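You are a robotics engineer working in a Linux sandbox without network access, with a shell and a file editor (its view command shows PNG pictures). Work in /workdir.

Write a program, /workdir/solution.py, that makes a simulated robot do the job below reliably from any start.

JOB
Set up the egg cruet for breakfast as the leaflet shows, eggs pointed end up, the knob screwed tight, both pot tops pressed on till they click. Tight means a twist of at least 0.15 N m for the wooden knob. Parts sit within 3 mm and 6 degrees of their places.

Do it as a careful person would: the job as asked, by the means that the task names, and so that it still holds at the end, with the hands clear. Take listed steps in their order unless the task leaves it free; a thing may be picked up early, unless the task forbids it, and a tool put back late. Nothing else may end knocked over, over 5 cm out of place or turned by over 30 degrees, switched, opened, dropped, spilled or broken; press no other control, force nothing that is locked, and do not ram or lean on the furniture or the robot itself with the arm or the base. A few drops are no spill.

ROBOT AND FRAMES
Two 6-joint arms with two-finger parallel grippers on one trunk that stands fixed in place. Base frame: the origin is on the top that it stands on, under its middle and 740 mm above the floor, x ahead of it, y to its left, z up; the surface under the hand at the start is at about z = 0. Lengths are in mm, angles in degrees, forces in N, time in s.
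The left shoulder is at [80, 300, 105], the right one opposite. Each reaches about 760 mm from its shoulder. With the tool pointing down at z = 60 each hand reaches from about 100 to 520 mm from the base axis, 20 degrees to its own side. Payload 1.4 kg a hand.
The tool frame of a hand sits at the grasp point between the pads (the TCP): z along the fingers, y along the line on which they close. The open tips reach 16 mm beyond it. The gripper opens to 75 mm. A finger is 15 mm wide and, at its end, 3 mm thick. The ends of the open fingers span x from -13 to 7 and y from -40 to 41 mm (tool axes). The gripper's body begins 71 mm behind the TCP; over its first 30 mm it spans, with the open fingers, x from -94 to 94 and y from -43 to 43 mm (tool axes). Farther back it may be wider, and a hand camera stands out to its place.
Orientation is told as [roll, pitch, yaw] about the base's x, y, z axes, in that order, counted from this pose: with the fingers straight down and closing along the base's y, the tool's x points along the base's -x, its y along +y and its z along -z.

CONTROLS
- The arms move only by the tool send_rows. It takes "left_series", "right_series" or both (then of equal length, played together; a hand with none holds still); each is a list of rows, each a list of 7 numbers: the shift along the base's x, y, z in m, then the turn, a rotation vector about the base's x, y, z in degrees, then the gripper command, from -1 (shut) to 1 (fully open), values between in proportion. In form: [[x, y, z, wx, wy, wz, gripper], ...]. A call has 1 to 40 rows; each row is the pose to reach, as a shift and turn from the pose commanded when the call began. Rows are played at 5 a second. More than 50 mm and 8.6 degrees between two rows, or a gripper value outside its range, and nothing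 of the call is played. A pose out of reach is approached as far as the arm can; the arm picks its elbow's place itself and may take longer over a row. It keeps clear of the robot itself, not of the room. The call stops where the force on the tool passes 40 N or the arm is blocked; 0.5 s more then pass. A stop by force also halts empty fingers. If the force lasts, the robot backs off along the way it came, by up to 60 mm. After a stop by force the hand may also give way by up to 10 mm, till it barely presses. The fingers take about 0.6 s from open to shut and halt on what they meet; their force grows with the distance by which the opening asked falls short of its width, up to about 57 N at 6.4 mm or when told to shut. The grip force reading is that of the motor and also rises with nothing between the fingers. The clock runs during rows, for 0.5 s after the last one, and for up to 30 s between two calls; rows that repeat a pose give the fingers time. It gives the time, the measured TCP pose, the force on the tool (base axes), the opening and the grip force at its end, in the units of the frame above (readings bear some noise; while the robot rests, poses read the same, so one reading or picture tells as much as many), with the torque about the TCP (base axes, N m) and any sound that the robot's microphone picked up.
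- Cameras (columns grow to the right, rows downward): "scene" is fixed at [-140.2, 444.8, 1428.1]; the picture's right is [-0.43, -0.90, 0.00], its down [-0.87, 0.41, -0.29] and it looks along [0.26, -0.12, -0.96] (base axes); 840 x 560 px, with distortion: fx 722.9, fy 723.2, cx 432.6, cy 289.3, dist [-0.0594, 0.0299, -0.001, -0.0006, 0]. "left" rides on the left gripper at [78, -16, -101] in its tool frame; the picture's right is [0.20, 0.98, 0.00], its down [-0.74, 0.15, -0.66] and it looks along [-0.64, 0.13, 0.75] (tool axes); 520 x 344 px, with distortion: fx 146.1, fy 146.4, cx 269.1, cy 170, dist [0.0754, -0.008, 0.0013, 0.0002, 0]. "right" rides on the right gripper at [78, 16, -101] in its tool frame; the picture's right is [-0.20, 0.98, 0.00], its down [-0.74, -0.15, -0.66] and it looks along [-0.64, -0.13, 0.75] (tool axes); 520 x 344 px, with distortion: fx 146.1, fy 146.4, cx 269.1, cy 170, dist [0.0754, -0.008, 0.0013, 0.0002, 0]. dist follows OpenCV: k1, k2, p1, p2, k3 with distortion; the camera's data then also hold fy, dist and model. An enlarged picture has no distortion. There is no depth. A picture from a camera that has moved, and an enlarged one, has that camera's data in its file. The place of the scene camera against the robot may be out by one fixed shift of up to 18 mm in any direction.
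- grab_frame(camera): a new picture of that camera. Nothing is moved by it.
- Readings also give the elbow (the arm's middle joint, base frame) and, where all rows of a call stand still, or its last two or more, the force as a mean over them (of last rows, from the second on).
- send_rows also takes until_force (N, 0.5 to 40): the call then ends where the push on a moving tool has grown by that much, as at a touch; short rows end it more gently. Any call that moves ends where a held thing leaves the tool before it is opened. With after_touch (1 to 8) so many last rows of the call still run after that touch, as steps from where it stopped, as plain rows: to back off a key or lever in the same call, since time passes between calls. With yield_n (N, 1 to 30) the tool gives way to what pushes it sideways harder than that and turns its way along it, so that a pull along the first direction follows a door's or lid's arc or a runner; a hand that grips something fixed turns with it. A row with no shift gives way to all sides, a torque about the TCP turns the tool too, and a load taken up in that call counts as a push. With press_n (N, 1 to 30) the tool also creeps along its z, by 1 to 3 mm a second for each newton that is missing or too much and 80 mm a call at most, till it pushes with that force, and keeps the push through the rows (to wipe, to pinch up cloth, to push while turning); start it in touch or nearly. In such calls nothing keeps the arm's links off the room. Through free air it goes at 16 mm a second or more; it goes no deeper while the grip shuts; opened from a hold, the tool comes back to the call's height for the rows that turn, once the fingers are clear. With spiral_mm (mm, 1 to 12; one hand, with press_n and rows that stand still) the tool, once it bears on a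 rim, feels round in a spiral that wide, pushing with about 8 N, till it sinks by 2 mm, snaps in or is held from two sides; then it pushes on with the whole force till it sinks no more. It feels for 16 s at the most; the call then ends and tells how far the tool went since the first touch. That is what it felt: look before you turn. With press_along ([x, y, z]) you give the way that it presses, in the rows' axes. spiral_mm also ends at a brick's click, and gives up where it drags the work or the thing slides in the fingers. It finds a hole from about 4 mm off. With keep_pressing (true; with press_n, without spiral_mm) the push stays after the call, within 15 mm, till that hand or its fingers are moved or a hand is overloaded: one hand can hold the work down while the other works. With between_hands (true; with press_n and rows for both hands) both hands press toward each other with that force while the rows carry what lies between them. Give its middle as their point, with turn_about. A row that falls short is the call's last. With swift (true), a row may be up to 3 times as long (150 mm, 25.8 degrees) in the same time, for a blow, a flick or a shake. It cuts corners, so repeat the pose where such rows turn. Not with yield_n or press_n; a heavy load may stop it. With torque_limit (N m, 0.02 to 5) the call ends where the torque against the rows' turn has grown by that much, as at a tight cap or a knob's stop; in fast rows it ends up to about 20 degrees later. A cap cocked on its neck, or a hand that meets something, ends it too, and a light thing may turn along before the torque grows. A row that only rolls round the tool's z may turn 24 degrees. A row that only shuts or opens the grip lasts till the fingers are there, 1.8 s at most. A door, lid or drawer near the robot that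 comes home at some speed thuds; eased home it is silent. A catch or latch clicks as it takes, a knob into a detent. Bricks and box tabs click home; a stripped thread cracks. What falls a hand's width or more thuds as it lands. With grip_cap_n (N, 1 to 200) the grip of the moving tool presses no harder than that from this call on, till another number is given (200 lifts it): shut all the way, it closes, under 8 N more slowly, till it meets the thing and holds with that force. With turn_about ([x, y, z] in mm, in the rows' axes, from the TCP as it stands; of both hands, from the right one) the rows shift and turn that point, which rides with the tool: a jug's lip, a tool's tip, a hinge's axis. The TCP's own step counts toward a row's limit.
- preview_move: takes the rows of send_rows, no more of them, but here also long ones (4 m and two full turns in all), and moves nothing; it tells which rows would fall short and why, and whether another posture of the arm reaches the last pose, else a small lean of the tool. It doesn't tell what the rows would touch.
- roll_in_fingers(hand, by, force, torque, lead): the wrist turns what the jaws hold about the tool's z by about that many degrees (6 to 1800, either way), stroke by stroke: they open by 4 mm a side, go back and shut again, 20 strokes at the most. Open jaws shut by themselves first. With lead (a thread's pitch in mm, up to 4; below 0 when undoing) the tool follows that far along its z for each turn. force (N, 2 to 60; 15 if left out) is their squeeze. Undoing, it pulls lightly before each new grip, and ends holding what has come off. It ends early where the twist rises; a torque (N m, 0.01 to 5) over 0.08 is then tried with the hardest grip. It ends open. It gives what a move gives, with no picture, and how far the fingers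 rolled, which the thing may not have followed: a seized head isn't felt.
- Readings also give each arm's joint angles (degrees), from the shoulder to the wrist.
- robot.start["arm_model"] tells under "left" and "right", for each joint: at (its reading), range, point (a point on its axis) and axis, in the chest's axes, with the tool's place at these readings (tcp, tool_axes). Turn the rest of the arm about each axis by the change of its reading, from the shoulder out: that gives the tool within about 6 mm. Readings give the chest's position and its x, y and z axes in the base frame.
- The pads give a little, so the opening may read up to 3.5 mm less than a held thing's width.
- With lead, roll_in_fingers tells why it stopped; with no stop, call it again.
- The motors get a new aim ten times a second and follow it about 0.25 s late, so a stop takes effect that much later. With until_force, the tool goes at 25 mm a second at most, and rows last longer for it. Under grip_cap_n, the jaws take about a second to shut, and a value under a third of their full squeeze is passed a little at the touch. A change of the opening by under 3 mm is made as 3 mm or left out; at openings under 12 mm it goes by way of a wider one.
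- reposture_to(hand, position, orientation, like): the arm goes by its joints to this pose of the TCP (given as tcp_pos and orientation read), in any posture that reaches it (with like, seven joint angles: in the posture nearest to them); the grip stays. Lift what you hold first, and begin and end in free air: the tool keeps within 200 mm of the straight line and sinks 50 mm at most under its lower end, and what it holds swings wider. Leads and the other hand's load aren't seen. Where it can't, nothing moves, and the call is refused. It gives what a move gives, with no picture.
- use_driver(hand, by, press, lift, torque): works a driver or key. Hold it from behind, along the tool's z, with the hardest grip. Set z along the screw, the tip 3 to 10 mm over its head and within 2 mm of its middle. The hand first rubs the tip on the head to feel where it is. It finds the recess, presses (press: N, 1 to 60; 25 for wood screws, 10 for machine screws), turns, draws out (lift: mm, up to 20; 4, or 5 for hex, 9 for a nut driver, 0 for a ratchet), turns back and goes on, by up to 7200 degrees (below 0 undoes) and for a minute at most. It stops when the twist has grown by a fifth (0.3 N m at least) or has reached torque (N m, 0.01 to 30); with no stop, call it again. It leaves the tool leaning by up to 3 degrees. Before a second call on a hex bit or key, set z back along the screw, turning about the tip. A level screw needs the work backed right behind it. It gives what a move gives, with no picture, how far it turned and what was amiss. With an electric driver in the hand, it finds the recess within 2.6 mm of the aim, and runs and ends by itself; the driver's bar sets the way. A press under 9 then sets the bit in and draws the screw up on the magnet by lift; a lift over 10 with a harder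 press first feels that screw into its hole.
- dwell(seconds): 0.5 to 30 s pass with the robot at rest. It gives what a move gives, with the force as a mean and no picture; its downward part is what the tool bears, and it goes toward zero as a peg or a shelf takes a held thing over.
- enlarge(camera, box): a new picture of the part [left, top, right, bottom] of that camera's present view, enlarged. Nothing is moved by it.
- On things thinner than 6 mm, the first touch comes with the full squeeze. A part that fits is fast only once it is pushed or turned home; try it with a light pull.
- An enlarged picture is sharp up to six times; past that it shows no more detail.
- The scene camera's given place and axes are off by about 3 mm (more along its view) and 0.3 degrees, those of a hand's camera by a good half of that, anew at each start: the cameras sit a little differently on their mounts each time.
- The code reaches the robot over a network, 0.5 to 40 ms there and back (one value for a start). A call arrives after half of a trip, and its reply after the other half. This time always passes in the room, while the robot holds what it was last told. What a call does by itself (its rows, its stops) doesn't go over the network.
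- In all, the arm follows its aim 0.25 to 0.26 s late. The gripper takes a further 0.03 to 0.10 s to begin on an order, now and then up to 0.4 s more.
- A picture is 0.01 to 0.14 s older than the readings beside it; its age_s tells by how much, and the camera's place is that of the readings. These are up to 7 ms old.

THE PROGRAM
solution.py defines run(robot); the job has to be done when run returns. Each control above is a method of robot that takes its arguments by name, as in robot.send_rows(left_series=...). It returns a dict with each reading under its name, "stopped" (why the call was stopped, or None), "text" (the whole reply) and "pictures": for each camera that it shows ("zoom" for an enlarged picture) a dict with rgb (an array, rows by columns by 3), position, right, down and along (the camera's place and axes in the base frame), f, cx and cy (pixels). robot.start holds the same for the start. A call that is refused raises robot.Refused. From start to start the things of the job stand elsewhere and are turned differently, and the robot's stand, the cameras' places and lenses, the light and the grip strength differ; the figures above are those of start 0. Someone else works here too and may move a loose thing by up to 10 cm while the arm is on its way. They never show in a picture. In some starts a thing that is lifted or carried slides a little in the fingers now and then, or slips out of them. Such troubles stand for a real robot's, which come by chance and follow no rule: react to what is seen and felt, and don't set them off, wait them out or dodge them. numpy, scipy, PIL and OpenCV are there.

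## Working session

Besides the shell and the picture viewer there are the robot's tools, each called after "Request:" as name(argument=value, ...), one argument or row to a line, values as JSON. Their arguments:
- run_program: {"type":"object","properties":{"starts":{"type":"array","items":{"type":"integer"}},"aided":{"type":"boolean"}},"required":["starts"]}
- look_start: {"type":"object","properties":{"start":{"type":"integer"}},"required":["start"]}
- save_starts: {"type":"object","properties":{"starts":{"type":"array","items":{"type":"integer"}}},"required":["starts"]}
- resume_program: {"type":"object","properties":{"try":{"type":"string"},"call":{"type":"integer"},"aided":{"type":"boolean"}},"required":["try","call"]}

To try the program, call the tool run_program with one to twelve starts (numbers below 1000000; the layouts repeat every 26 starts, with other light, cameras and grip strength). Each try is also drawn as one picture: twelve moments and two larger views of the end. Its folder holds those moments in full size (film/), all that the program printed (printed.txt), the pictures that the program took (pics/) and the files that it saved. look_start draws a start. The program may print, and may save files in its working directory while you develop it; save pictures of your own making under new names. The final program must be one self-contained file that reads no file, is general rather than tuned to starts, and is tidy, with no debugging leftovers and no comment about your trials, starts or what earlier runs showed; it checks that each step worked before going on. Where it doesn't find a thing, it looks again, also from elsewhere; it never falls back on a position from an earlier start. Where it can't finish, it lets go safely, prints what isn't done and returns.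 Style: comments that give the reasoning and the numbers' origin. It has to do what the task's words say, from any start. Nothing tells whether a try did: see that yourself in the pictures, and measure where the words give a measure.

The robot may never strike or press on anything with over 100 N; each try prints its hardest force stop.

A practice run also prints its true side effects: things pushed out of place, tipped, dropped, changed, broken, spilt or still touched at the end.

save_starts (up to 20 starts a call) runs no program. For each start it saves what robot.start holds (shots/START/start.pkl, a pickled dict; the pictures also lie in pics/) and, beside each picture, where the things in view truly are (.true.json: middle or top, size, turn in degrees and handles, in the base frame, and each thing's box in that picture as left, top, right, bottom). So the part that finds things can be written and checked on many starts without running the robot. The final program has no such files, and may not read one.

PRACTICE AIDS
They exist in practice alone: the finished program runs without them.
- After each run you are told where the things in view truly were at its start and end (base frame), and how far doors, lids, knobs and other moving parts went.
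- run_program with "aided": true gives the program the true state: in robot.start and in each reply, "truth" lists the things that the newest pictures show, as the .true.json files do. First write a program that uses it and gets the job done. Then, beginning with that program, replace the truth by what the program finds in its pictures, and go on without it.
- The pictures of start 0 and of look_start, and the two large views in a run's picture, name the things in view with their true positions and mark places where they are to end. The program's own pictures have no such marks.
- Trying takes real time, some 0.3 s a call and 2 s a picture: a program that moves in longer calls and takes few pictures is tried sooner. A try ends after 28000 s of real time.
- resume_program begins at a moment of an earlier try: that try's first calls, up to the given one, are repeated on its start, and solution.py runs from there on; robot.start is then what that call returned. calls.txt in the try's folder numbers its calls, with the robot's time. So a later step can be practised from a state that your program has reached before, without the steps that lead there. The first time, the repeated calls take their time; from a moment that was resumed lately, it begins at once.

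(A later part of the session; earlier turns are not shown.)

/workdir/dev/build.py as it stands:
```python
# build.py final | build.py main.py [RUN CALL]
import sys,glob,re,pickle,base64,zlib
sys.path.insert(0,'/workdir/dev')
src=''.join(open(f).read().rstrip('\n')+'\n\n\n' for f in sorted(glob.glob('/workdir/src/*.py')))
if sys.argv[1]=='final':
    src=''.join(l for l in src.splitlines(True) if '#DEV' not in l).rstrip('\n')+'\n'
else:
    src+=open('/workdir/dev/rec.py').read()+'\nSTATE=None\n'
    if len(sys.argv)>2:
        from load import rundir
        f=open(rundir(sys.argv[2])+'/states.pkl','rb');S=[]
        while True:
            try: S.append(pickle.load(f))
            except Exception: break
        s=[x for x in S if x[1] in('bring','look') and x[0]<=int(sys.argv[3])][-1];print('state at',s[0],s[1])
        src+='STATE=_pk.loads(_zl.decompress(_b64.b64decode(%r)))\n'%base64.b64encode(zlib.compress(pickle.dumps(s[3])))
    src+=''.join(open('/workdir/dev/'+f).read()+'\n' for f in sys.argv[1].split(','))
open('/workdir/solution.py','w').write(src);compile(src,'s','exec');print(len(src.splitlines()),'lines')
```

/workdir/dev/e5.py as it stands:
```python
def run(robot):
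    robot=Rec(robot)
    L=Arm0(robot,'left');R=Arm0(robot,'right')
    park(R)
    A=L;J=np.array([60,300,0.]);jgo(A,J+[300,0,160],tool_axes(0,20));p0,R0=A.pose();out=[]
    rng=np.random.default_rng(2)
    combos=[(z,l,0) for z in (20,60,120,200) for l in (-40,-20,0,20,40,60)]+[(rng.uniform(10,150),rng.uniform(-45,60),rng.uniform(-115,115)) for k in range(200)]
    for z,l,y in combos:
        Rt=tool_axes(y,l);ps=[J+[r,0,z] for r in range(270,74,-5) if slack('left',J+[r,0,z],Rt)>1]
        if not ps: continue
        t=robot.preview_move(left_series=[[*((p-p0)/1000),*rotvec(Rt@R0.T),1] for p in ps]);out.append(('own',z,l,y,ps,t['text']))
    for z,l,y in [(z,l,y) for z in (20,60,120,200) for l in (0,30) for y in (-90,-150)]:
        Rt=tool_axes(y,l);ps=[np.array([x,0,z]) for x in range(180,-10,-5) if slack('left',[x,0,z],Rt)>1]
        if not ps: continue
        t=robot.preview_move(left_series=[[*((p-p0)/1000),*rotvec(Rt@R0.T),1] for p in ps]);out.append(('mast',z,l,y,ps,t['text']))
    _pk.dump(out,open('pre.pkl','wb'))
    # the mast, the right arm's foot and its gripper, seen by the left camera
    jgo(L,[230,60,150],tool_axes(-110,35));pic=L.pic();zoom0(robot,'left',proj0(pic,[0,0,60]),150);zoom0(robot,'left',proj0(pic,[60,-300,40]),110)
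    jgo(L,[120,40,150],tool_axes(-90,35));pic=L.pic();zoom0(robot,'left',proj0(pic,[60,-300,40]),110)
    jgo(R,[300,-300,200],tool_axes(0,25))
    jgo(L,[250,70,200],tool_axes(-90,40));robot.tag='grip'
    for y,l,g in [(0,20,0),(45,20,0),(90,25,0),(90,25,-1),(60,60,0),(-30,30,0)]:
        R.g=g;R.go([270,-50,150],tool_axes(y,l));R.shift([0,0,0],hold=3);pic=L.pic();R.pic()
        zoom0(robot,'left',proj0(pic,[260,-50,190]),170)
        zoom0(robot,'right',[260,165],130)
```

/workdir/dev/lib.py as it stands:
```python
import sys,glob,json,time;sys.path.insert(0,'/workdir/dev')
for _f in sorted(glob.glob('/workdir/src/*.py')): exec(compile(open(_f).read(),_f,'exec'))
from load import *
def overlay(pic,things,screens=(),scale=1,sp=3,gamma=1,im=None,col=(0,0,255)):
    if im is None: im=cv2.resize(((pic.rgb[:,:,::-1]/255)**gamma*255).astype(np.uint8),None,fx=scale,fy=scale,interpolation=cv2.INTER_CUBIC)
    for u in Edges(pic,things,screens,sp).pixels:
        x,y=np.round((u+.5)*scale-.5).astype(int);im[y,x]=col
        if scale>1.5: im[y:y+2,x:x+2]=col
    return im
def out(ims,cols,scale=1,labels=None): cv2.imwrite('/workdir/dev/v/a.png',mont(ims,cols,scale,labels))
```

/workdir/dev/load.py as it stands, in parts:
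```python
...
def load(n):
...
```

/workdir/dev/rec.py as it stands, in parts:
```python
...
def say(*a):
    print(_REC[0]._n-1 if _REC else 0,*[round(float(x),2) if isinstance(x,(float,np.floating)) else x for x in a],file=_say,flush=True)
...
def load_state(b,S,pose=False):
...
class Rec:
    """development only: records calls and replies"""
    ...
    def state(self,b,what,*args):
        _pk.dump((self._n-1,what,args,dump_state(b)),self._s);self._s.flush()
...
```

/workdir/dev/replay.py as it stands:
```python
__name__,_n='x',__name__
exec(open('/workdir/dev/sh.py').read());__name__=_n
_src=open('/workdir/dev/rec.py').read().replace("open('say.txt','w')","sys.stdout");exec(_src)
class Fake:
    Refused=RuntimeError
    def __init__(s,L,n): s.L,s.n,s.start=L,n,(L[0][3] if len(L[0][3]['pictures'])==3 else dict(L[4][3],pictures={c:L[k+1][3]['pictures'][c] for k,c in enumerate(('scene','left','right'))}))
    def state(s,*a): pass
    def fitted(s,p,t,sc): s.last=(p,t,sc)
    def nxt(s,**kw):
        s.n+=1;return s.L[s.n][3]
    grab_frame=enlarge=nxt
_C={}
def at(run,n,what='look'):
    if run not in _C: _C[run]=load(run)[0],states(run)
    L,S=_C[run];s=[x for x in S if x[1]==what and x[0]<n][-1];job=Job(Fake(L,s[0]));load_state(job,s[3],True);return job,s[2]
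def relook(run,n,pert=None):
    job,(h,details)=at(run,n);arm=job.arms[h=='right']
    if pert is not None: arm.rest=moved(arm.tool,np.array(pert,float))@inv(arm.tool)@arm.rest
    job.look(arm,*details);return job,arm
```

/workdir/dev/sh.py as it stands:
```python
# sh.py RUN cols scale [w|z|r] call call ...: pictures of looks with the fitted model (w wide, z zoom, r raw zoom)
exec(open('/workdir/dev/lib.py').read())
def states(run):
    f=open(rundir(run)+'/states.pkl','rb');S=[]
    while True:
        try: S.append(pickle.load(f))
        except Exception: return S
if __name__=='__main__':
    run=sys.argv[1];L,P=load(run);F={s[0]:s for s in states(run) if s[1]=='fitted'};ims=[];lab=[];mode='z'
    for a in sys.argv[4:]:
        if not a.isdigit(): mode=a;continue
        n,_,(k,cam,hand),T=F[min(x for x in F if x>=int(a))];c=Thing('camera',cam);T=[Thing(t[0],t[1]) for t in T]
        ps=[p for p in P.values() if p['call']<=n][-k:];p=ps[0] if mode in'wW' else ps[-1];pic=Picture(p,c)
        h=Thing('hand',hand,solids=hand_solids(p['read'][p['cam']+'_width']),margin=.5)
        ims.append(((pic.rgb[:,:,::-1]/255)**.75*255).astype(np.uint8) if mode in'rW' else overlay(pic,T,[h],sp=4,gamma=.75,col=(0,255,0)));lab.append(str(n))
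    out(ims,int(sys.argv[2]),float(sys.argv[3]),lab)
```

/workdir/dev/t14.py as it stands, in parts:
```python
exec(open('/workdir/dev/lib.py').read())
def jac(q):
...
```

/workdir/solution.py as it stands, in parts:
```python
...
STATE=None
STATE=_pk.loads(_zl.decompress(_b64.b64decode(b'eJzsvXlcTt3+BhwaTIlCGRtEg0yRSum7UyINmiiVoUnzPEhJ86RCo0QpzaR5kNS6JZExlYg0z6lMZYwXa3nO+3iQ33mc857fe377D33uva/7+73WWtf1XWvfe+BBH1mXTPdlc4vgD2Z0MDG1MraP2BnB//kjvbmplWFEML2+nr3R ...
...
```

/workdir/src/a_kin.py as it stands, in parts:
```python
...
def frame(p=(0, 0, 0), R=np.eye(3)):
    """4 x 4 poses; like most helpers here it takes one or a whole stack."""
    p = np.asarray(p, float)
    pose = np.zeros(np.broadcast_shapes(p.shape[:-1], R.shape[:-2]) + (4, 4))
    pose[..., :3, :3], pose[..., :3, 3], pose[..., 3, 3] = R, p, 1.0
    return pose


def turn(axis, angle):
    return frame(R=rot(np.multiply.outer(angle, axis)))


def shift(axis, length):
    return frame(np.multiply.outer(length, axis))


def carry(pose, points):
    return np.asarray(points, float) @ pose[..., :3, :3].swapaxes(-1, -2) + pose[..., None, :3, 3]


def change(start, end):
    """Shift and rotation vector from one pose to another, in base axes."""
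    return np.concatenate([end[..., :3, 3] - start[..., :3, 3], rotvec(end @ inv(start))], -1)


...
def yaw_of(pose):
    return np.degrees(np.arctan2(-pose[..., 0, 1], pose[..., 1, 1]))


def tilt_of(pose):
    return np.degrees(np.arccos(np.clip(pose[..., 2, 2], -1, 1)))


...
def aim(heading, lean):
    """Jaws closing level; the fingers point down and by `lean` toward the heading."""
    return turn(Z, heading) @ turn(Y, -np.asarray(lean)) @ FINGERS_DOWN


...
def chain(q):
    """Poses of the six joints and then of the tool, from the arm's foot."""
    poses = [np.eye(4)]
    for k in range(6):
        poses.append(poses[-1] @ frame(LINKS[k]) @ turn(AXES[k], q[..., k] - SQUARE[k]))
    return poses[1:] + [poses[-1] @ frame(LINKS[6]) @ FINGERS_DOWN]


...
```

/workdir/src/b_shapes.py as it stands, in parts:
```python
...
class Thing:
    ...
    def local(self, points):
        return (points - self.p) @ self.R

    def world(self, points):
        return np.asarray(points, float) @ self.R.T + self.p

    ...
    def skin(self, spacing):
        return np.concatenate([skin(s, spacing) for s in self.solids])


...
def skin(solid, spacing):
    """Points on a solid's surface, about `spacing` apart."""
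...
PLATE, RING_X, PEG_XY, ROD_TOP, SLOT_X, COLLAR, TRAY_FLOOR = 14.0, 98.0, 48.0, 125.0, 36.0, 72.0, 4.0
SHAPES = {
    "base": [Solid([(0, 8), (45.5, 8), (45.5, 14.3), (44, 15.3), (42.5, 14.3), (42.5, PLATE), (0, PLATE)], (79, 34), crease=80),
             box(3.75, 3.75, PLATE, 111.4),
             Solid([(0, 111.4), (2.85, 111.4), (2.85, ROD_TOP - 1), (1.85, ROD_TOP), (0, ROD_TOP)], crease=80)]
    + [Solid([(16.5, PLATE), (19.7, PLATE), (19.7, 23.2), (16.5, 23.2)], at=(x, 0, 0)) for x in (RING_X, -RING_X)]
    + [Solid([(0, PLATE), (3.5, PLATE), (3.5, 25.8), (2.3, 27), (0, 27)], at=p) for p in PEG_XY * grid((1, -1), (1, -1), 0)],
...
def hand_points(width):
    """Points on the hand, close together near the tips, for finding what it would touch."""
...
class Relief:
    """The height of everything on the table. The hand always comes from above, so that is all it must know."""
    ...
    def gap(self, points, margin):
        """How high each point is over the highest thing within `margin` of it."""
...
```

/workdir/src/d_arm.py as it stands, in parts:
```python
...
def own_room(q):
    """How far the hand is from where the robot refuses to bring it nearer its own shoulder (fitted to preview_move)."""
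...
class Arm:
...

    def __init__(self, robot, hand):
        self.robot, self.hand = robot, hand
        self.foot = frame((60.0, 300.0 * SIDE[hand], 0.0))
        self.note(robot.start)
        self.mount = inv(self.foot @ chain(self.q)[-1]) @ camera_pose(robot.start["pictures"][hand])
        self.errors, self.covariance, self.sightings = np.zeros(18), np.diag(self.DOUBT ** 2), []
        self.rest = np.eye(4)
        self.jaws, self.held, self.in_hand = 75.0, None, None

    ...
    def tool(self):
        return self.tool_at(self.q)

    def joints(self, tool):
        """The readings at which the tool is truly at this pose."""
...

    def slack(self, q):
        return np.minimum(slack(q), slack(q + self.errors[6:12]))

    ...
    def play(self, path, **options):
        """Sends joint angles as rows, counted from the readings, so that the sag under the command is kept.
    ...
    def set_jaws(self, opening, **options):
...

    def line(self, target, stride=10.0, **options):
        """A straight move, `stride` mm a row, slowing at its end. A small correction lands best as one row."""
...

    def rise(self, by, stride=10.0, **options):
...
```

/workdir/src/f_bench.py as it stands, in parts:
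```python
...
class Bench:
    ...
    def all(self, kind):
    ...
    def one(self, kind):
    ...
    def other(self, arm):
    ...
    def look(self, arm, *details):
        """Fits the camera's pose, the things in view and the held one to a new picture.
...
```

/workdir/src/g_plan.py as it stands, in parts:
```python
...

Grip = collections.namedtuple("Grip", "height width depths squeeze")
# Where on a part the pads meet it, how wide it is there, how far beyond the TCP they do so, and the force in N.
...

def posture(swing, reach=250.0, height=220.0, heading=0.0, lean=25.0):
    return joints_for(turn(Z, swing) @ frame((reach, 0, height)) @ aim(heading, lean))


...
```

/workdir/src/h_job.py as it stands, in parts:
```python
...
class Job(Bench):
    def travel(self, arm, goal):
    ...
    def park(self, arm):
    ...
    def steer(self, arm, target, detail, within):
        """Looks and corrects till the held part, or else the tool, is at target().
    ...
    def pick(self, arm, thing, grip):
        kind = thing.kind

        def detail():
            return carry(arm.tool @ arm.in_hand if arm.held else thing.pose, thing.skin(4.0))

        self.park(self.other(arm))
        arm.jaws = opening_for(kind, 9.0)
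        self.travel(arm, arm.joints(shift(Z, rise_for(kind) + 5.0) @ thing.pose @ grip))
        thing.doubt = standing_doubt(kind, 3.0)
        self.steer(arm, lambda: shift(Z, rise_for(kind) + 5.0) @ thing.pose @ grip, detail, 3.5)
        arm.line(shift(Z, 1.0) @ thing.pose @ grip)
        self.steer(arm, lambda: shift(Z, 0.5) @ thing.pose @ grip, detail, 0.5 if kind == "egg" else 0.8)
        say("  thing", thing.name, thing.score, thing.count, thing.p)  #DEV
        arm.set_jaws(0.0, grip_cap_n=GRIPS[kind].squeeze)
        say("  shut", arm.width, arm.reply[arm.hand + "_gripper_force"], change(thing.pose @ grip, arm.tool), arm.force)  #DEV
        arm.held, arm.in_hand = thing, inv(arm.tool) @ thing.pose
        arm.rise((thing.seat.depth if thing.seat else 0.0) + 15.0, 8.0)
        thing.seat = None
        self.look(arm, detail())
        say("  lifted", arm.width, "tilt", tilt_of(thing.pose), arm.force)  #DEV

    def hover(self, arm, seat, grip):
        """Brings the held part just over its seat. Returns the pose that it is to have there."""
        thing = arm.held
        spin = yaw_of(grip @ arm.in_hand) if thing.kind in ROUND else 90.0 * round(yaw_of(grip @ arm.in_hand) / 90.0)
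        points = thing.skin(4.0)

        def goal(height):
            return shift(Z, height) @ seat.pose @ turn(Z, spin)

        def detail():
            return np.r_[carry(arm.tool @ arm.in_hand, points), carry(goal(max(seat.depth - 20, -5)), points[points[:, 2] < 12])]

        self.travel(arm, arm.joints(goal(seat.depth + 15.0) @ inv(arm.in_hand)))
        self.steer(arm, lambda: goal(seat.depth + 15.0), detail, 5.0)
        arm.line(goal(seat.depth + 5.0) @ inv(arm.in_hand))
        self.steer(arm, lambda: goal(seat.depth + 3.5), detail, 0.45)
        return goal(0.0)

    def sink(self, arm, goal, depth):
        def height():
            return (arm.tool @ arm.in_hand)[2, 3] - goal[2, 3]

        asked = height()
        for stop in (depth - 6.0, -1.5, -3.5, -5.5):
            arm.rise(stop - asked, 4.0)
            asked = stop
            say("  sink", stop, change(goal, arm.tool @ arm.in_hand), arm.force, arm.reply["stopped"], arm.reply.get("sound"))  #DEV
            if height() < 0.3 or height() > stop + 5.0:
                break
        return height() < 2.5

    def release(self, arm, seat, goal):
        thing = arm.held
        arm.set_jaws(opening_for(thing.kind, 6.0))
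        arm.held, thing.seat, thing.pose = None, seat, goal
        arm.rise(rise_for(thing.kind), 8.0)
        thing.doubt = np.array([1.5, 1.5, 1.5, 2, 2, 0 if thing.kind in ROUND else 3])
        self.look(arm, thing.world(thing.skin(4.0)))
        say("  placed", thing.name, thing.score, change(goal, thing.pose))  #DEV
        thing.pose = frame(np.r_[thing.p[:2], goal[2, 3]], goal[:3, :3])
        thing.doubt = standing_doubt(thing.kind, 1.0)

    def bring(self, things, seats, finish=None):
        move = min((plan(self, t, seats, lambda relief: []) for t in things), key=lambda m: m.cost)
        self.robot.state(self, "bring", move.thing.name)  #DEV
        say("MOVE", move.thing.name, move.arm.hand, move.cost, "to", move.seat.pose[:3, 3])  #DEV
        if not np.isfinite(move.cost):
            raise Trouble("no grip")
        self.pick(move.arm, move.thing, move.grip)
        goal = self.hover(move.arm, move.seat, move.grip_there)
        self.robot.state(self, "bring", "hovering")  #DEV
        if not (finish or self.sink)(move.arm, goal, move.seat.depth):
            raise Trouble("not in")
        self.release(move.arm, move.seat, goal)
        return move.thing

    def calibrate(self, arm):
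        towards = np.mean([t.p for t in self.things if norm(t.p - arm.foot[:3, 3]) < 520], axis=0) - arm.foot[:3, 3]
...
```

```bash
cd /workdir && python - <<'E'
exec(open('/workdir/dev/lib.py').read())
L,P=load('17')
print([(l[0],l[1],len(l[2].get('left_series',[])),t['tilt']) for l in L for t in l[3].get('truth',[]) or [] if t['tilt']>3])
p='/workdir/src/d_arm.py';s=open(p).read()
s=s.replace('''    def __init__(self, robot, hand):''','''    # Stiffness of the joints in N mm a degree, from how far they yielded while pressing.
    SPRINGS = np.array([1400, 1400, 1400, 350, 350, 350])

    def __init__(self, robot, hand):''').replace("\n\n    # Stiffness","\n    # Stiffness")
s=s.rstrip('\n')+'''

    def levers(self):
        """How many mm the tool rises for a radian of each joint."""
        return (chain(self.q + np.degrees(1e-3) * np.eye(6))[-1][:, 2, 3] - chain(self.q)[-1][2, 3]) * 1e3

    def give(self):
        """How many mm the tool yields to a newton from below."""
        return np.radians(self.levers() ** 2 / self.SPRINGS).sum()

    def bear(self, newtons):
        """Presses straight down by so much more. Merely aiming lower would also push the soft arm's hand sideways."""
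        rows = int(abs(newtons) / 2.5) + 1
        return self.play(self.q - np.outer(np.arange(1, rows + 1) / rows, newtons * self.levers() / self.SPRINGS))
'''
open(p,'w').write(s)
E
cat > dev/e10.py <<'E'
def odd(r): return {k:v for k,v in r.items() if not k.startswith(('left','right','chest')) and k not in('text','t','truth','pictures') and v}
def run(robot):
    robot=Rec(robot);job=Job(robot);load_state(job,STATE);base=job.one('base');arm=job.arms[1];knob=arm.held
    for e in job.all('egg'): e.pose=shift(Z,-5.)@e.pose
    def tr(): return [(t['name'][:5],t['centre'],t['yaw'],t['tilt']) for t in arm.reply.get('truth',[]) if 'knob' in t['name'] or 'base' in t['name']]
    def rep(w): say(w,(inv(base.pose)@arm.tool@arm.in_hand)[:3,3],'yaw',yaw_of(arm.tool),'F',arm.force,'T',arm.torque,arm.width,odd(arm.reply),tr())
    try:
        say('give',arm.give(),'lean',180-tilt_of(arm.tool))
        for k in range(3): arm.rise(-4.5,4.);rep('down')
        grip=shift(Z,21.5)@aim(0.,15.)@frame((1.,0,-7))
        for k in range(22):
            z=(arm.tool@arm.in_hand)[2,3]
            def at(a,dz=0): return frame(np.r_[base.p[:2],z+dz])@turn(Z,a)@grip
            A=arm.q[0]+np.arange(-120,121,4.);A=A[arm.slack(arm.joints(at(A)))>4]
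            if k:
                a0=yaw_of(arm.tool);knob.pose=frame(np.r_[base.p[:2],z]);arm.bear(-2.);arm.set_jaws(42.);arm.held=None
                arm.play(arm.joints(at(np.linspace(A[0],A[-1],int(np.ptp(A)/8)+2)[1:])))
                knob.doubt=np.array([.5,.5,1.5,1,1,0])
                job.steer(arm,lambda:frame(np.r_[base.p[:2],knob.p[2]])@turn(Z,A[-1])@grip,lambda:knob.world(knob.skin(4.)),1.2)
                say('knob',base.local(knob.p),tilt_of(knob.pose),knob.score,'base',base.p,yaw_of(base.pose),'range',A[[0,-1]])
                arm.set_jaws(0.,grip_cap_n=12);arm.held=knob;arm.in_hand=inv(arm.tool)@knob.pose;arm.bear(2.)
            span=(yaw_of(arm.tool)-A[0])%360;c=frame(np.r_[(arm.tool@arm.in_hand)[:2,3],0]);a=np.linspace(0,span,int(span/8)+2)[1:]
            ok=arm.play(arm.joints(shift(Z,-a/360*1.25)@c@turn(Z,-a)@inv(c)@arm.tool),torque_limit=0.25);rep('turned %d'%span)
            if k==0:
                arm.bear(-6.);rep('pull');job.look(arm,carry(arm.tool@arm.in_hand,knob.skin(4.)));arm.bear(6.);rep('back')
            if not ok:
                job.look(arm,carry(arm.tool@arm.in_hand,knob.skin(4.)));robot.state(job,'bring','stopped')
                if z<114.5: break
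    except Trouble as e: say('TROUBLE',e);print(e)
E
python dev/build.py e10.py 17 349; tail -2 runs/017_start16/calls.txt
```

```text
[(186, 'send_rows', 20, 14), (269, 'send_rows', 20, 16)]
state at 349 bring
1146 lines
657 741.1 s grab_frame
658 741.3 s enlarge
```

Request:
resume_program(
  try="017_start16",
  call=658,
  aided=true,
)

```text
start 16: the program ran to its end; ended at 1015 s after 216 calls; force stops 0; side effects: ec knob is still touched; picture: runs/018_start16/film.png
truly, at the start (base frame, mm): cruet base middle [332.0, 21.0, 63.0], turned -87.0 degrees; column middle [433.0, 232.0, 45.0], turned -87.0 degrees; teal egg cup middle [234.0, 405.0, 27.0], turned 40.0 degrees; boiled egg middle [329.0, 396.0, 32.0], turned -87.0 degrees; teal egg cup middle [238.0, 321.0, 27.0], turned 4.0 degrees; boiled egg middle [334.0, 311.0, 32.0], turned -87.0 degrees; teal egg cup middle [244.0, 221.0, 27.0], turned -87.0 degrees; boiled egg middle [424.0, 401.0, 32.0], turned -87.0 degrees; teal egg cup middle [338.0, 226.0, 27.0], turned -87.0 degrees; boiled egg middle [428.0, 317.0, 32.0], turned -87.0 degrees; salt pot middle [350.0, -298.0, 31.0], turned -90.0 degrees; pepper pot middle [350.0, -364.0, 31.0], turned -90.0 degrees; spoon gallery middle [335.0, -205.0, 13.0], turned -78.0 degrees; egg spoon middle [440.0, -198.0, 61.0], turned -90.0 degrees; egg spoon middle [440.0, -248.0, 61.0], turned -90.0 degrees; egg spoon middle [440.0, -298.0, 61.0], turned -90.0 degrees
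truly, at the end (base frame, mm): cruet base middle [332.0, 21.0, 63.0], turned -87.0 degrees; column middle [332.0, 20.0, 55.0], turned -131.0 degrees; teal egg cup middle [377.0, 71.0, 37.0], turned -17.0 degrees; boiled egg middle [281.0, 65.0, 67.0], turned -144.0 degrees; teal egg cup middle [282.0, 65.0, 37.0], turned -8.0 degrees; boiled egg middle [287.0, -31.0, 67.0], turned -144.0 degrees; teal egg cup middle [287.0, -30.0, 37.0], turned -129.0 degrees; boiled egg middle [383.0, -26.0, 67.0], turned -145.0 degrees; teal egg cup middle [383.0, -25.0, 37.0], turned -114.0 degrees; boiled egg middle [378.0, 71.0, 67.0], turned -129.0 degrees; salt pot middle [327.0, 119.0, 41.0], turned -28.0 degrees; pepper pot middle [337.0, -77.0, 41.0], turned -27.0 degrees; spoon gallery middle [332.0, 21.0, 105.0], turned 3.0 degrees; egg spoon middle [440.0, -198.0, 61.0], turned -90.0 degrees; egg spoon middle [440.0, -248.0, 61.0], turned -90.0 degrees; egg spoon middle [440.0, -298.0, 61.0], turned -90.0 degrees
```

```bash
cd /workdir; ls runs | tail -1; cat runs/018*/say.txt | grep -v -e travel -e ' look ' -e steer | sed 's/  */ /g' | cut -c1-230 | head -70
```

```text
018_start16
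4 give 2.89 lean 19.7
5 down [ 0.23 -0.02 126.79] yaw 48.3 F [1.9 1.5 0.9] T [-0.01 0.09 0. ] 24.5 {} [('cruet', [332.0, 21.0, 63.0], -87.0, 0)]
6 down [ -0.34 0.21 123.78] yaw 48.4 F [2. 1.3 2.1] T [-0.03 0.02 -0.02] 24.5 {} [('cruet', [332.0, 21.0, 63.0], -87.0, 0)]
7 down [ 0.52 -0.11 119.69] yaw 48.37 F [2.5 1.8 2.8] T [-0.1 0.07 0.02] 24.5 {} [('cruet', [332.0, 21.0, 63.0], -87.0, 0)]
8 turned 48 [ 0.39 0.59 119.83] yaw 0.35 F [4. 4.7 3.6] T [-0.18 0.09 0.05] 24.5 {} [('cruet', [332.0, 21.0, 63.0], -87.0, 0)]
9 pull [ -0.01 0.19 120.47] yaw -0.17 F [ 0.6 -0.9 -4.7] T [0.04 0.07 0.05] 24.5 {} [('cruet', [332.0, 21.0, 63.0], -87.0, 0)]
11 held 0.77 slid [ 0.07 -0.09 0.11 0.29 -0.18 -0. ]
12 back [ 0. -0.76 118.09] yaw -0.29 F [-1.4 -1.6 1. ] T [-0.03 0.05 0.02] 24.5 {} [('cruet', [332.0, 21.0, 63.0], -87.0, 0)]
20 knob [ 0.11 0.04 118.46] 0.63 0.75 base [331.36 20.97 0. ] -86.97 range [-2.44 97.56]
23 turned 100 [ -0.51 -0.32 117.74] yaw -1.64 F [-1. -0.1 1.6] T [-0.18 -0.12 0.08] 25.0 {} [('cruet', [332.0, 21.0, 63.0], -87.0, 0)]
34 knob [ 0.13 -0.08 118.31] 0.67 0.78 base [331.31 20.59 0. ] -87.02 range [-0.87 95.13]
37 turned 96 [ -0.32 0.45 117.84] yaw -0.46 F [-3.9 -4.5 -0.3] T [-0.12 -0.09 0.08] 25.1 {} [('cruet', [332.0, 21.0, 63.0], -87.0, 0)]
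42 knob [ 0.11 -0.03 118.18] 0.57 0.78 base [331.31 20.69 0. ] -87.04 range [-0.69 95.31]
45 turned 95 [ -0.41 -0.27 117.47] yaw -0.06 F [-3.2 -3.8 -0.3] T [-0.16 -0.03 0.13] 25.1 {} [('cruet', [332.0, 21.0, 63.0], -87.0, 0)]
50 knob [ 0.1 0.02 117.91] 0.5 0.78 base [331.43 20.89 0. ] -87.04 range [-0.7 95.3]
53 turned 95 [ -0.58 0.45 117.62] yaw 0.14 F [3.8 3.9 4.4] T [ 0.03 -0.06 0.1 ] 25.0 {} [('cruet', [332.0, 21.0, 63.0], -87.0, 0)]
58 knob [ 0.08 0.14 117.65] 0.52 0.78 base [331.34 20.87 0. ] -87.04 range [-0.82 95.18]
61 turned 95 [ -1.4 -1.1 117.05] yaw -0.07 F [2.3 2.5 4.4] T [-0.04 -0.01 0.07] 24.6 {} [('cruet', [332.0, 21.0, 63.0], -87.0, 0)]
66 knob [ 0.24 0.09 117.44] 0.54 0.75 base [331.38 20.96 0. ] -87.08 range [-0.38 95.62]
69 turned 95 [ -0.35 0.27 116.61] yaw 0.42 F [-0.7 -1. 1.2] T [-0.12 -0.08 0.06] 24.8 {} [('cruet', [332.0, 21.0, 63.0], -87.0, 0)]
74 knob [ -0.01 0.16 117.09] 0.52 0.76 base [331.32 20.87 0. ] -87.11 range [-0.66 95.34]
77 turned 96 [ -0.78 -0.54 116.22] yaw -0.03 F [-5.2 -5.2 -0.4] T [-0.05 -0.12 0.08] 25.1 {} [('cruet', [332.0, 21.0, 63.0], -87.0, 0)]
82 knob [ 0.17 0.11 116.89] 0.54 0.76 base [331.3 20.89 0. ] -87.12 range [-0.61 95.39]
85 turned 95 [ -0.46 -0.28 116.22] yaw 0.12 F [-1.2 0.1 0.9] T [-0.14 -0.06 0.09] 25.1 {} [('cruet', [332.0, 21.0, 63.0], -87.0, 0)]
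93 knob [ 0.33 -0.01 116.6 ] 0.6 0.76 base [331.39 21.05 0. ] -87.07 range [-0.82 95.18]
96 turned 96 [ -0.72 -0.35 115.77] yaw -0.46 F [-4.1 -5.2 -0.2] T [ 0.1 -0.06 0.08] 25.1 {} [('cruet', [332.0, 21.0, 63.0], -87.0, 0)]
104 knob [ 0.34 -0.08 116.44] 0.64 0.75 base [331.4 20.98 0. ] -87.01 range [-0.75 95.25]
107 turned 96 [ -1.28 -0.97 115.18] yaw -0.28 F [-6.2 -6. -0.3] T [ 0.13 -0.05 0.07] 24.8 {} [('cruet', [332.0, 21.0, 63.0], -87.0, 0)]
112 knob [ 0.26 -0.02 116.08] 0.49 0.77 base [331.39 20.95 0. ] -87.01 range [-0.54 95.46]
115 turned 95 [ -0.76 0.8 115.23] yaw -0.2 F [1. 1.3 2. ] T [0.03 0.02 0.1 ] 24.7 {} [('cruet', [332.0, 21.0, 63.0], -87.0, 0)]
123 knob [ 0.31 0.08 115.75] 0.9 0.78 base [331.35 21.13 0. ] -87.02 range [-4.51 99.49]
126 turned 104 [ -1.01 0.08 114.93] yaw -4.05 F [-1.4 -2. 0.1] T [0.13 0.01 0.09] 25.4 {} [('cruet', [332.0, 21.0, 63.0], -87.0, 0)]
131 knob [ 0.26 0.16 115.44] 0.74 0.78 base [331.35 21.24 0. ] -87.01 range [-0.76 99.24]
134 turned 100 [ -0.05 -0.32 114.85] yaw -0.35 F [-7.4 -7.3 -0.4] T [ 0.05 -0.12 0.1 ] 25.0 {} [('cruet', [332.0, 21.0, 63.0], -87.0, 0)]
148 knob [ 0.44 0.34 115.22] 0.87 0.76 base [331.3 21.37 0. ] -87.02 range [-4.7 99.3]
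151 turned 104 [ -0.33 1.03 114.83] yaw -4.24 F [-5.6 -8.1 0.2] T [ 0.13 -0.03 0.04] 25.0 {} [('cruet', [332.0, 21.0, 63.0], -87.0, 0)]
159 knob [ 0.39 0.5 115.06] 0.72 0.76 base [331.27 21.24 0. ] -87.08 range [-4.33 99.67]
162 turned 104 [ -0.68 0.49 115.47] yaw -3.58 F [2. 3. 3.8] T [-0.23 0. 0.05] 25.1 {} [('cruet', [332.0, 21.0, 63.0], -87.0, 0)]
167 knob [ 0.42 0.4 114.77] 0.61 0.75 base [331.18 21.27 0. ] -87.08 range [-4.66 99.34]
170 turned 103 [ -0.49 -0.31 113.83] yaw -4.01 F [-1.8 -3.2 0.2] T [-0.09 -0.04 0.11] 24.7 {} [('cruet', [332.0, 21.0, 63.0], -87.0, 0)]
175 knob [ 0.37 0.24 114.43] 0.63 0.73 base [331.3 21.33 0. ] -87.03 range [-4.65 99.35]
178 turned 103 [ -1.16 -0.67 113.43] yaw -4.25 F [-4.6 -5.7 0.1] T [ 0.03 -0.04 0.08] 25.3 {} [('cruet', [332.0, 21.0, 63.0], -87.0, 0)]
189 knob [ 0.44 0.33 114.17] 0.73 0.73 base [331.25 21.43 0. ] -87.01 range [-4.63 99.37]
192 turned 104 [ -0.72 0.34 113.33] yaw -3.77 F [-2.9 -4.1 -0.6] T [-0.13 0.03 0.11] 24.7 {} [('cruet', [332.0, 21.0, 63.0], -87.0, 0)]
197 knob [ 0.43 0.33 113.82] 0.62 0.74 base [331.23 21.45 0. ] -87.07 range [-4.51 99.49]
200 turned 104 [ -0.59 -0.1 113.1 ] yaw -3.84 F [-0.4 1. 2.4] T [-0.22 -0.06 0.11] 25.1 {} [('cruet', [332.0, 21.0, 63.0], -87.0, 0)]
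205 knob [ 0.39 0.34 113.6 ] 0.51 0.73 base [331.17 21.44 0. ] -87.07 range [-4.64 99.36]
208 turned 103 [ -0.27 0.02 112.59] yaw -4.14 F [-8.9 -7.8 0.7] T [ 0.12 -0.12 0.05] 25.0 {} [('cruet', [332.0, 21.0, 63.0], -87.0, 0)]
213 knob [ 0.26 0.28 113.28] 0.62 0.75 base [331.15 21.34 0. ] -87.07 range [-4.7 99.3]
216 turned 103 [ -0.64 -0.14 112.88] yaw -4.0 F [5.7 5.9 5.5] T [-0.05 -0.02 0.09] 25.0 {} [('cruet', [332.0, 21.0, 63.0], -87.0, 0)]
```

```bash
cd /workdir && python - <<'E'
p='/workdir/src/g_plan.py';s=open(p).read()
a=s.index("Grip = collections");b=s.index("def posture(")
s=s[:a]+'''Grip = collections.namedtuple("Grip", "height depth squeeze")
# How high on a part the pads meet it, how far beyond the TCP they do so, and their force in N.
GRIPS = {
    "column": Grip(40.5, 6.0, 25),
    "cup": Grip(43.0, 6.0, 15),
    "egg": Grip(24.3, 10.0, 6),
    "pot": Grip(33.0, 6.0, 20),
    "top": Grip(10.0, 9.5, 30),
    "gallery": Grip(14.5, 10.5, 30),
    "knob": Grip(21.5, 7.0, 15),
    "spoon": Grip(89.7, 5.0, 15),
}
HOP = 8.0  # what setting a part down on the way costs, on the scale of `grip_costs`


class Seat:
    """A place for a part, fixed to a host; the last `depth` mm of the way into it are guided."""

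    def __init__(self, host, local, depth=0.0):
        self.host, self.local, self.depth = host, local, depth

    @property
    def pose(self):
        return self.host.pose @ self.local


def grip_pose(kind, heading, lean):
    return shift(Z, GRIPS[kind].height) @ aim(np.asarray(heading, float), lean) @ frame((1.0, 0, -GRIPS[kind].depth))


@functools.lru_cache(maxsize=None)
def grips_of(kind):
    """Tool poses in the part's frame. Those in one row are the same to the part, by its symmetry."""
    headings = {"gallery": [[0, 90, 180, 270]], "spoon": [[0], [90], [180], [270]]}.get(kind, [range(0, 360, 15)])
    return np.array([grip_pose(kind, row, lean) for row in headings for lean in range(-45, 56, 5)])


@functools.lru_cache(maxsize=None)
def size_of(kind):
    return np.max([s.high for s in SHAPES[kind]], axis=0) - np.min([s.low for s in SHAPES[kind]], axis=0)


def width_at(kind, grip):
    return {"column": 23.0, "gallery": 21.1}.get(kind) or size_of(kind)[int(abs(grip[1, 1]) > 0.7)]


def opening_for(kind, grip, spare):
    return min(round(width_at(kind, grip) + 2 * spare), 75)


def rise_for(kind):
    """How far the hand must rise from its grip for the fingertips to pass over the part."""
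    return size_of(kind)[2] - GRIPS[kind].height - GRIPS[kind].depth + 26.0


def posture_costs(arm, q):
    spare, room = arm.slack(q), own_room(q)
    return np.where((spare < 2) | (room < 8), np.inf, np.maximum(8 - spare, 0) / 3 + np.maximum(35 - room, 0) / 6)


def grip_costs(arm, kind, pose, depth, relief, spare):
    """How awkward each grip is for a part at this pose: about 1 for a small drawback, infinite if it can't be done."""
    grips = grips_of(kind)
    tools = pose @ grips
    q = arm.joints(tools)
    top = arm.joints(shift(Z, max(rise_for(kind), depth + 12.0)) @ tools)
    cost = np.maximum(posture_costs(arm, q), posture_costs(arm, top))
    # At 15 degrees of lean the camera sees both the foot of a part and the place under it.
    lean = np.degrees(np.arctan2(-tools[..., 2, 0], -tools[..., 2, 2]))
    cost += np.abs(lean - 15) ** 1.5 / 150 + (q[..., 5] / 110) ** 2
    cost[np.abs(tools[..., 2, 1]) > 0.2] = np.inf
    for row in np.flatnonzero(np.isfinite(cost).any(1)):
        able = np.isfinite(cost[row])
        hand = hand_points(opening_for(kind, grips[row, 0], spare))
        points = carry(tools[row, able], hand)
        for margin, price in ((2, np.inf), (6, 2.5), (12, 1.0)):
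            cost[row, able] += np.where(relief.gap(points, margin).min(-1) < -1.0, price, 0)
        cost[row, able] += np.maximum(14 - relief.gap(points[:, hand[:, 2] < -15], 6).min(-1), 0).clip(0, 14) / 4
    return cost


Move = collections.namedtuple("Move", "cost thing arm grip seat grip_there")


def plan(bench, thing, goals, relays):
    """The first move of the best chain of moves that brings the thing to one of the goals."""
    relief = Relief([t for t in bench.things if t is not thing] + [bench.stand])

    def costs(pose, depth, spare):
        return np.array([grip_costs(arm, thing.kind, pose, depth, relief, spare) for arm in bench.arms])

    here = costs(thing.pose, thing.seat.depth if thing.seat else 0.0, 8.0)
    seats = list(goals)
    there = np.array([costs(s.pose, s.depth, 6.0) for s in seats])
    if (here.min(-1) + there.min(-1)).min() > HOP + 1:
        seats += relays(relief)
        there = np.array([costs(s.pose, s.depth, 6.0 if s in goals else 8.0) for s in seats])
    best = there.min(-1)
    links = (best[:, None] + best).min((2, 3)) + HOP
    to_go = np.where(np.arange(len(seats)) < len(goals), 0.0, np.inf)
    for _ in range(3):
        to_go = np.minimum(to_go, (links + to_go).min(1))
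    total = here.min(-1) + best + to_go[:, None, None]
    s, a, row = np.unravel_index(np.argmin(total), total.shape)
    grips = grips_of(thing.kind)[row]
    return Move(total.min(), thing, bench.arms[a], grips[here[a, row].argmin()], seats[s], grips[there[s, a, row].argmin()])


'''+s[b:]
open(p,'w').write(s)
p='/workdir/src/h_job.py';s=open(p).read()
s=s.replace("opening_for(kind, 9.0)","opening_for(kind, grip, 8.0)").replace("opening_for(thing.kind, 6.0)","min(arm.width + 13.0, 75.0)").replace("rise_for(kind) + 5.0","rise_for(kind)")
s=s.replace("0.0) + 15.0, 8.0)","0.0) + 12.0, 8.0)").replace("seat.depth + 15.0","seat.depth + 12.0")
a=s.index("    def sink(");b=s.index("    def release")
s=s[:a]+'''    def sink(self, arm, goal, depth):
        """Lowers the held part to its goal, pressing with a few newtons at most. Returns whether it got there."""
        def height():
            return (arm.tool @ arm.in_hand)[2, 3] - goal[2, 3]

        aimed, patience, shaken = height(), 2.5 + 2.5 * arm.give(), False
        while height() > 0.7:
            if height() - aimed < patience:
                step = min(height() + 1.5, 7.0 if height() > depth - 6 else 4.0 if height() - aimed > 4 else 18.0)
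                arm.rise(-step, 4.0)
                aimed -= step
            elif shaken or height() < 2.0:
                break
            else:
                # Caught on a rim: small widening circles let it find the opening.
                angles = np.arange(1, 19) * np.pi / 3
                circles = np.c_[np.cos(angles), np.sin(angles), 0 * angles] * (1.0 + angles[:, None] / 7)
                arm.play(arm.joints(frame(np.r_[circles, np.zeros((1, 3))]) @ arm.tool))
                shaken = True
            say("  sink", aimed, change(goal, arm.tool @ arm.in_hand), arm.force, arm.reply["stopped"], arm.reply.get("heard"), "SHAKEN" * shaken)  #DEV
        reached = height() < 2.0
        if height() - aimed > 4.0:
            arm.rise(height() - aimed - 3.0)
        return reached

    def press(self, arm, goal, depth):
        if not self.sink(arm, shift(Z, 1.5) @ goal, depth - 1.5):
            return False
        arm.set_jaws(0.0, grip_cap_n=50)
        for load in range(4, 37, 4):
            arm.bear(4.0)
            say("  press", load, change(goal, arm.tool @ arm.in_hand), arm.force, arm.reply["stopped"], arm.reply.get("heard"))  #DEV
            if arm.reply.get("heard"):
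                break
        arm.bear(-load)
        say("  eased", change(goal, arm.tool @ arm.in_hand), arm.force)  #DEV
        return True

'''+s[b:]
s=s.replace('''    def bring(self, things, seats, finish=None):
        move = min((plan(self, t, seats, lambda relief: []) for t in things), key=lambda m: m.cost)''','''    def slots(self):
        """The gallery's slots, for a spoon with its hollow outward."""
        return [Seat(self.one("gallery"), turn(Z, angle) @ frame((-SLOT_X, 0, 6.0 - COLLAR)), COLLAR) for angle in (0.0, 90.0, 180.0, 270.0)]

    def relays(self, thing, relief):
        if thing.kind == "spoon":
            seats = self.slots() + [Seat(self.one("block"), frame((0, y, 76.0 - COLLAR)), COLLAR) for y in (-75, -25, 25, 75)]
            seats = [s for s in seats if all(t is thing or norm(t.p - s.pose[:3, 3]) > 20 for t in self.all("spoon"))]
            return seats + [Seat(s.host, s.local @ turn(Z, 180.0), s.depth) for s in seats]
        return []

    def bring(self, things, seats, finish=None):
        move = min((plan(self, t, seats, functools.partial(self.relays, t)) for t in things), key=lambda m: m.cost)''')
open(p,'w').write(s)
E
cat > dev/t15.py <<'E'
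exec(open('/workdir/dev/replay.py').read())
job,_=at(18,300);job.one('knob').pose=job.one('base').pose@shift(Z,113.)
slots=job.slots();left=job.all('spoon')
while slots:
    M=[min((plan(job,t,[s],functools.partial(job.relays,t)) for t in left),key=lambda m:m.cost) for s in slots]
    print([round(float(m.cost),1) for m in M]);s=slots.pop(int(np.argmax([m.cost for m in M])));t=max(M,key=lambda m:m.cost).thing;left.remove(t)
    for k in range(4):
        m=plan(job,t,[s],functools.partial(job.relays,t))
        print('  ',round(m.cost,1),m.arm.hand,t.p,'head',yaw_of(m.grip).round(),'lean',np.degrees(np.arctan2(-m.grip[2,0],-m.grip[2,2])).round(),m.arm.joints(t.pose@m.grip)[3:],'->',m.seat.pose[:3,3],m.arm.joints(m.seat.pose@m.grip_there)[3:])
        t.pose,t.seat=m.seat.pose,m.seat
        if m.seat is s: break
E
python dev/t15.py
```

```text
[1.3, 1.3, 13.8, 10.8]
   13.8 right [ 440.34 -348.23    8.  ] head -0.0 lean 30.0 [41.17  5.99  3.06] -> [333.54 -14.39  30.  ] [60.41 26.52 46.02]
   4.5 left [333.54 -14.39  30.  ] head 180.0 lean 30.0 [ 55.51 -18.34 -39.54] -> [367.54  23.51  30.  ] [58.8  24.24 44.87]
[1.3, 1.3, 10.8]
   10.8 right [ 439.68 -296.67    8.  ] head -0.0 lean 30.0 [40.71  0.4  -6.8 ] -> [295.64  19.62  30.  ] [ 60.31 -21.49 -54.65]
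   1.4 left [295.64  19.62  30.  ] head -0.0 lean 30.0 [60.65 27.06 54.25] -> [329.64  57.51  30.  ] [ 56.45 -21.33 -47.99]
[1.3, 1.3]
   1.3 right [ 439.84 -247.26    8.  ] head -0.0 lean 30.0 [40.93 -1.06 -9.53] -> [295.64  19.62  30.  ] [ 60.31 -21.49 -54.65]
[1.3]
   1.3 right [ 439.85 -197.59    8.  ] head -0.0 lean 30.0 [ 41.83  -4.17 -15.19] -> [333.54 -14.39  30.  ] [60.41 26.52 46.02]
```

```bash
cd /workdir && cat > dev/e11.py <<'E'
def odd(r): return {k:v for k,v in r.items() if not k.startswith(('left','right','chest')) and k not in('text','t','truth','pictures') and v}
def run(robot):
    robot=Rec(robot);job=Job(robot);load_state(job,STATE);base=job.one('base');arm=job.arms[1];knob=job.one('knob');arm.jaws=0;arm.held=knob
    def tr(): return [(t['centre'],t['yaw']) for t in arm.reply.get('truth',[]) if 'base' in t['name']]
    def rep(w): say(w,'yaw',yaw_of(arm.tool),'F',arm.force,'T',arm.torque,arm.width,arm.reply['right_gripper_force'],odd(arm.reply),tr())
    grip=grip_pose('knob',0,15.)
    def stroke(squeeze,limit,rate):
        z=knob.p[2]
        def at(a): return frame(np.r_[base.p[:2],z])@turn(Z,a)@grip
        arm.set_jaws(42.);arm.held=None
        arm.play(arm.joints(at(np.linspace(yaw_of(arm.tool),95,14)[1:])))
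        knob.doubt=np.array([.5,.5,1.5,1,1,0])
        job.steer(arm,lambda:at(95.),lambda:knob.world(knob.skin(4.)),1.2)
        say('knob',base.local(knob.p),'base',base.p,yaw_of(base.pose))
        arm.set_jaws(0.,grip_cap_n=squeeze);rep('shut')
        for k in range(3):
            c=frame(np.r_[base.p[:2],0]);a=np.arange(rate,30.1,rate)
            ok=arm.play(arm.joints(c@turn(Z,-a)@inv(c)@arm.tool),torque_limit=limit);rep('turned %d'%squeeze)
            if not ok: break
    def off():
        arm.set_jaws(42.);arm.rise(35.);job.look(arm)
    try:
        stroke(12,.25,7.5);stroke(12,.25,7.5);stroke(20,.25,3);off()
        top=job.one('silver');m=plan(job,top,[top.seat],lambda r:[]);a=m.arm;job.park(job.other(a));a.jaws=46
        job.travel(a,a.joints(shift(Z,25.)@top.pose@m.grip));job.steer(a,lambda:shift(Z,25.)@top.pose@m.grip,lambda:top.world(top.skin(4.)),2)
        job.steer(a,lambda:top.pose@m.grip,lambda:top.world(top.skin(4.)),.8);a.set_jaws(0,grip_cap_n=30);a.held,a.in_hand=top,inv(a.tool)@top.pose
        g=top.pose;job.press(a,g,8.);job.release(a,top.seat,g)
    except Trouble as e: say('TROUBLE',e);print(e)
    try:
        S=job.slots();left=job.all('spoon')
        for s in (S[2],S[3],S[0]):
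            t=job.bring(left,[s])
            while t.seat is not s: job.bring([t],[s])
            left.remove(t)
        t=left[0];job.pick(arm,t,grip_pose('spoon',90,15.))
    except Trouble as e: say('TROUBLE',e);print(e)
    try:
        job.park(job.arms[0]);job.park(arm);arm.set_jaws(42.)
        if arm.held: job.things.remove(arm.held)
        arm.held=None
        job.travel(arm,arm.joints(frame(knob.p+35*Z)@turn(Z,50.)@grip));job.look(arm);arm.line(frame(knob.p)@turn(Z,50.)@grip)
        stroke(35,.4,3);stroke(57,.6,3);stroke(57,2,3);off()
    except Trouble as e: say('TROUBLE',e);print(e)
E
python dev/build.py e11.py 18 216; tail -1 runs/018_start16/calls.txt
```

```text
state at 211 look
1210 lines
874 1015.2 s send_rows
```

Request:
resume_program(
  try="018_start16",
  call=874,
  aided=true,
)

```text
start 16: the program ran to its end; ended at 1183 s after 152 calls; force stops 0; side effects: ec spoon3 is still touched; picture: runs/019_start16/film.png
truly, at the start (base frame, mm): cruet base middle [332.0, 21.0, 63.0], turned -87.0 degrees; column middle [433.0, 232.0, 45.0], turned -87.0 degrees; teal egg cup middle [234.0, 405.0, 27.0], turned 40.0 degrees; boiled egg middle [329.0, 396.0, 32.0], turned -87.0 degrees; teal egg cup middle [238.0, 321.0, 27.0], turned 4.0 degrees; boiled egg middle [334.0, 311.0, 32.0], turned -87.0 degrees; teal egg cup middle [244.0, 221.0, 27.0], turned -87.0 degrees; boiled egg middle [424.0, 401.0, 32.0], turned -87.0 degrees; teal egg cup middle [338.0, 226.0, 27.0], turned -87.0 degrees; boiled egg middle [428.0, 317.0, 32.0], turned -87.0 degrees; salt pot middle [350.0, -298.0, 31.0], turned -90.0 degrees; pepper pot middle [350.0, -364.0, 31.0], turned -90.0 degrees; spoon gallery middle [335.0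, -205.0, 13.0], turned -78.0 degrees; egg spoon middle [440.0, -198.0, 61.0], turned -90.0 degrees; egg spoon middle [440.0, -248.0, 61.0], turned -90.0 degrees; egg spoon middle [440.0, -298.0, 61.0], turned -90.0 degrees
truly, at the end (base frame, mm): cruet base middle [332.0, 21.0, 63.0], turned -87.0 degrees; column middle [332.0, 20.0, 55.0], turned -131.0 degrees; teal egg cup middle [377.0, 71.0, 37.0], turned -17.0 degrees; boiled egg middle [281.0, 65.0, 67.0], turned -144.0 degrees; teal egg cup middle [282.0, 65.0, 37.0], turned -8.0 degrees; boiled egg middle [287.0, -31.0, 67.0], turned -144.0 degrees; teal egg cup middle [287.0, -30.0, 37.0], turned -129.0 degrees; boiled egg middle [383.0, -26.0, 67.0], turned -145.0 degrees; teal egg cup middle [383.0, -25.0, 37.0], turned -114.0 degrees; boiled egg middle [378.0, 71.0, 67.0], turned -129.0 degrees; salt pot middle [327.0, 119.0, 41.0], turned -28.0 degrees; pepper pot middle [337.0, -77.0, 41.0], turned -27.0 degrees; spoon gallery middle [332.0, 21.0, 104.0], turned 3.0 degrees; egg spoon middle [440.0, -198.0, 61.0], turned -90.0 degrees; egg spoon middle [440.0, -248.0, 61.0], turned -90.0 degrees; egg spoon middle [440.0, -298.0, 61.0], turned -90.0 degrees
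no clear way for the left hand
no clear way for the right hand
```

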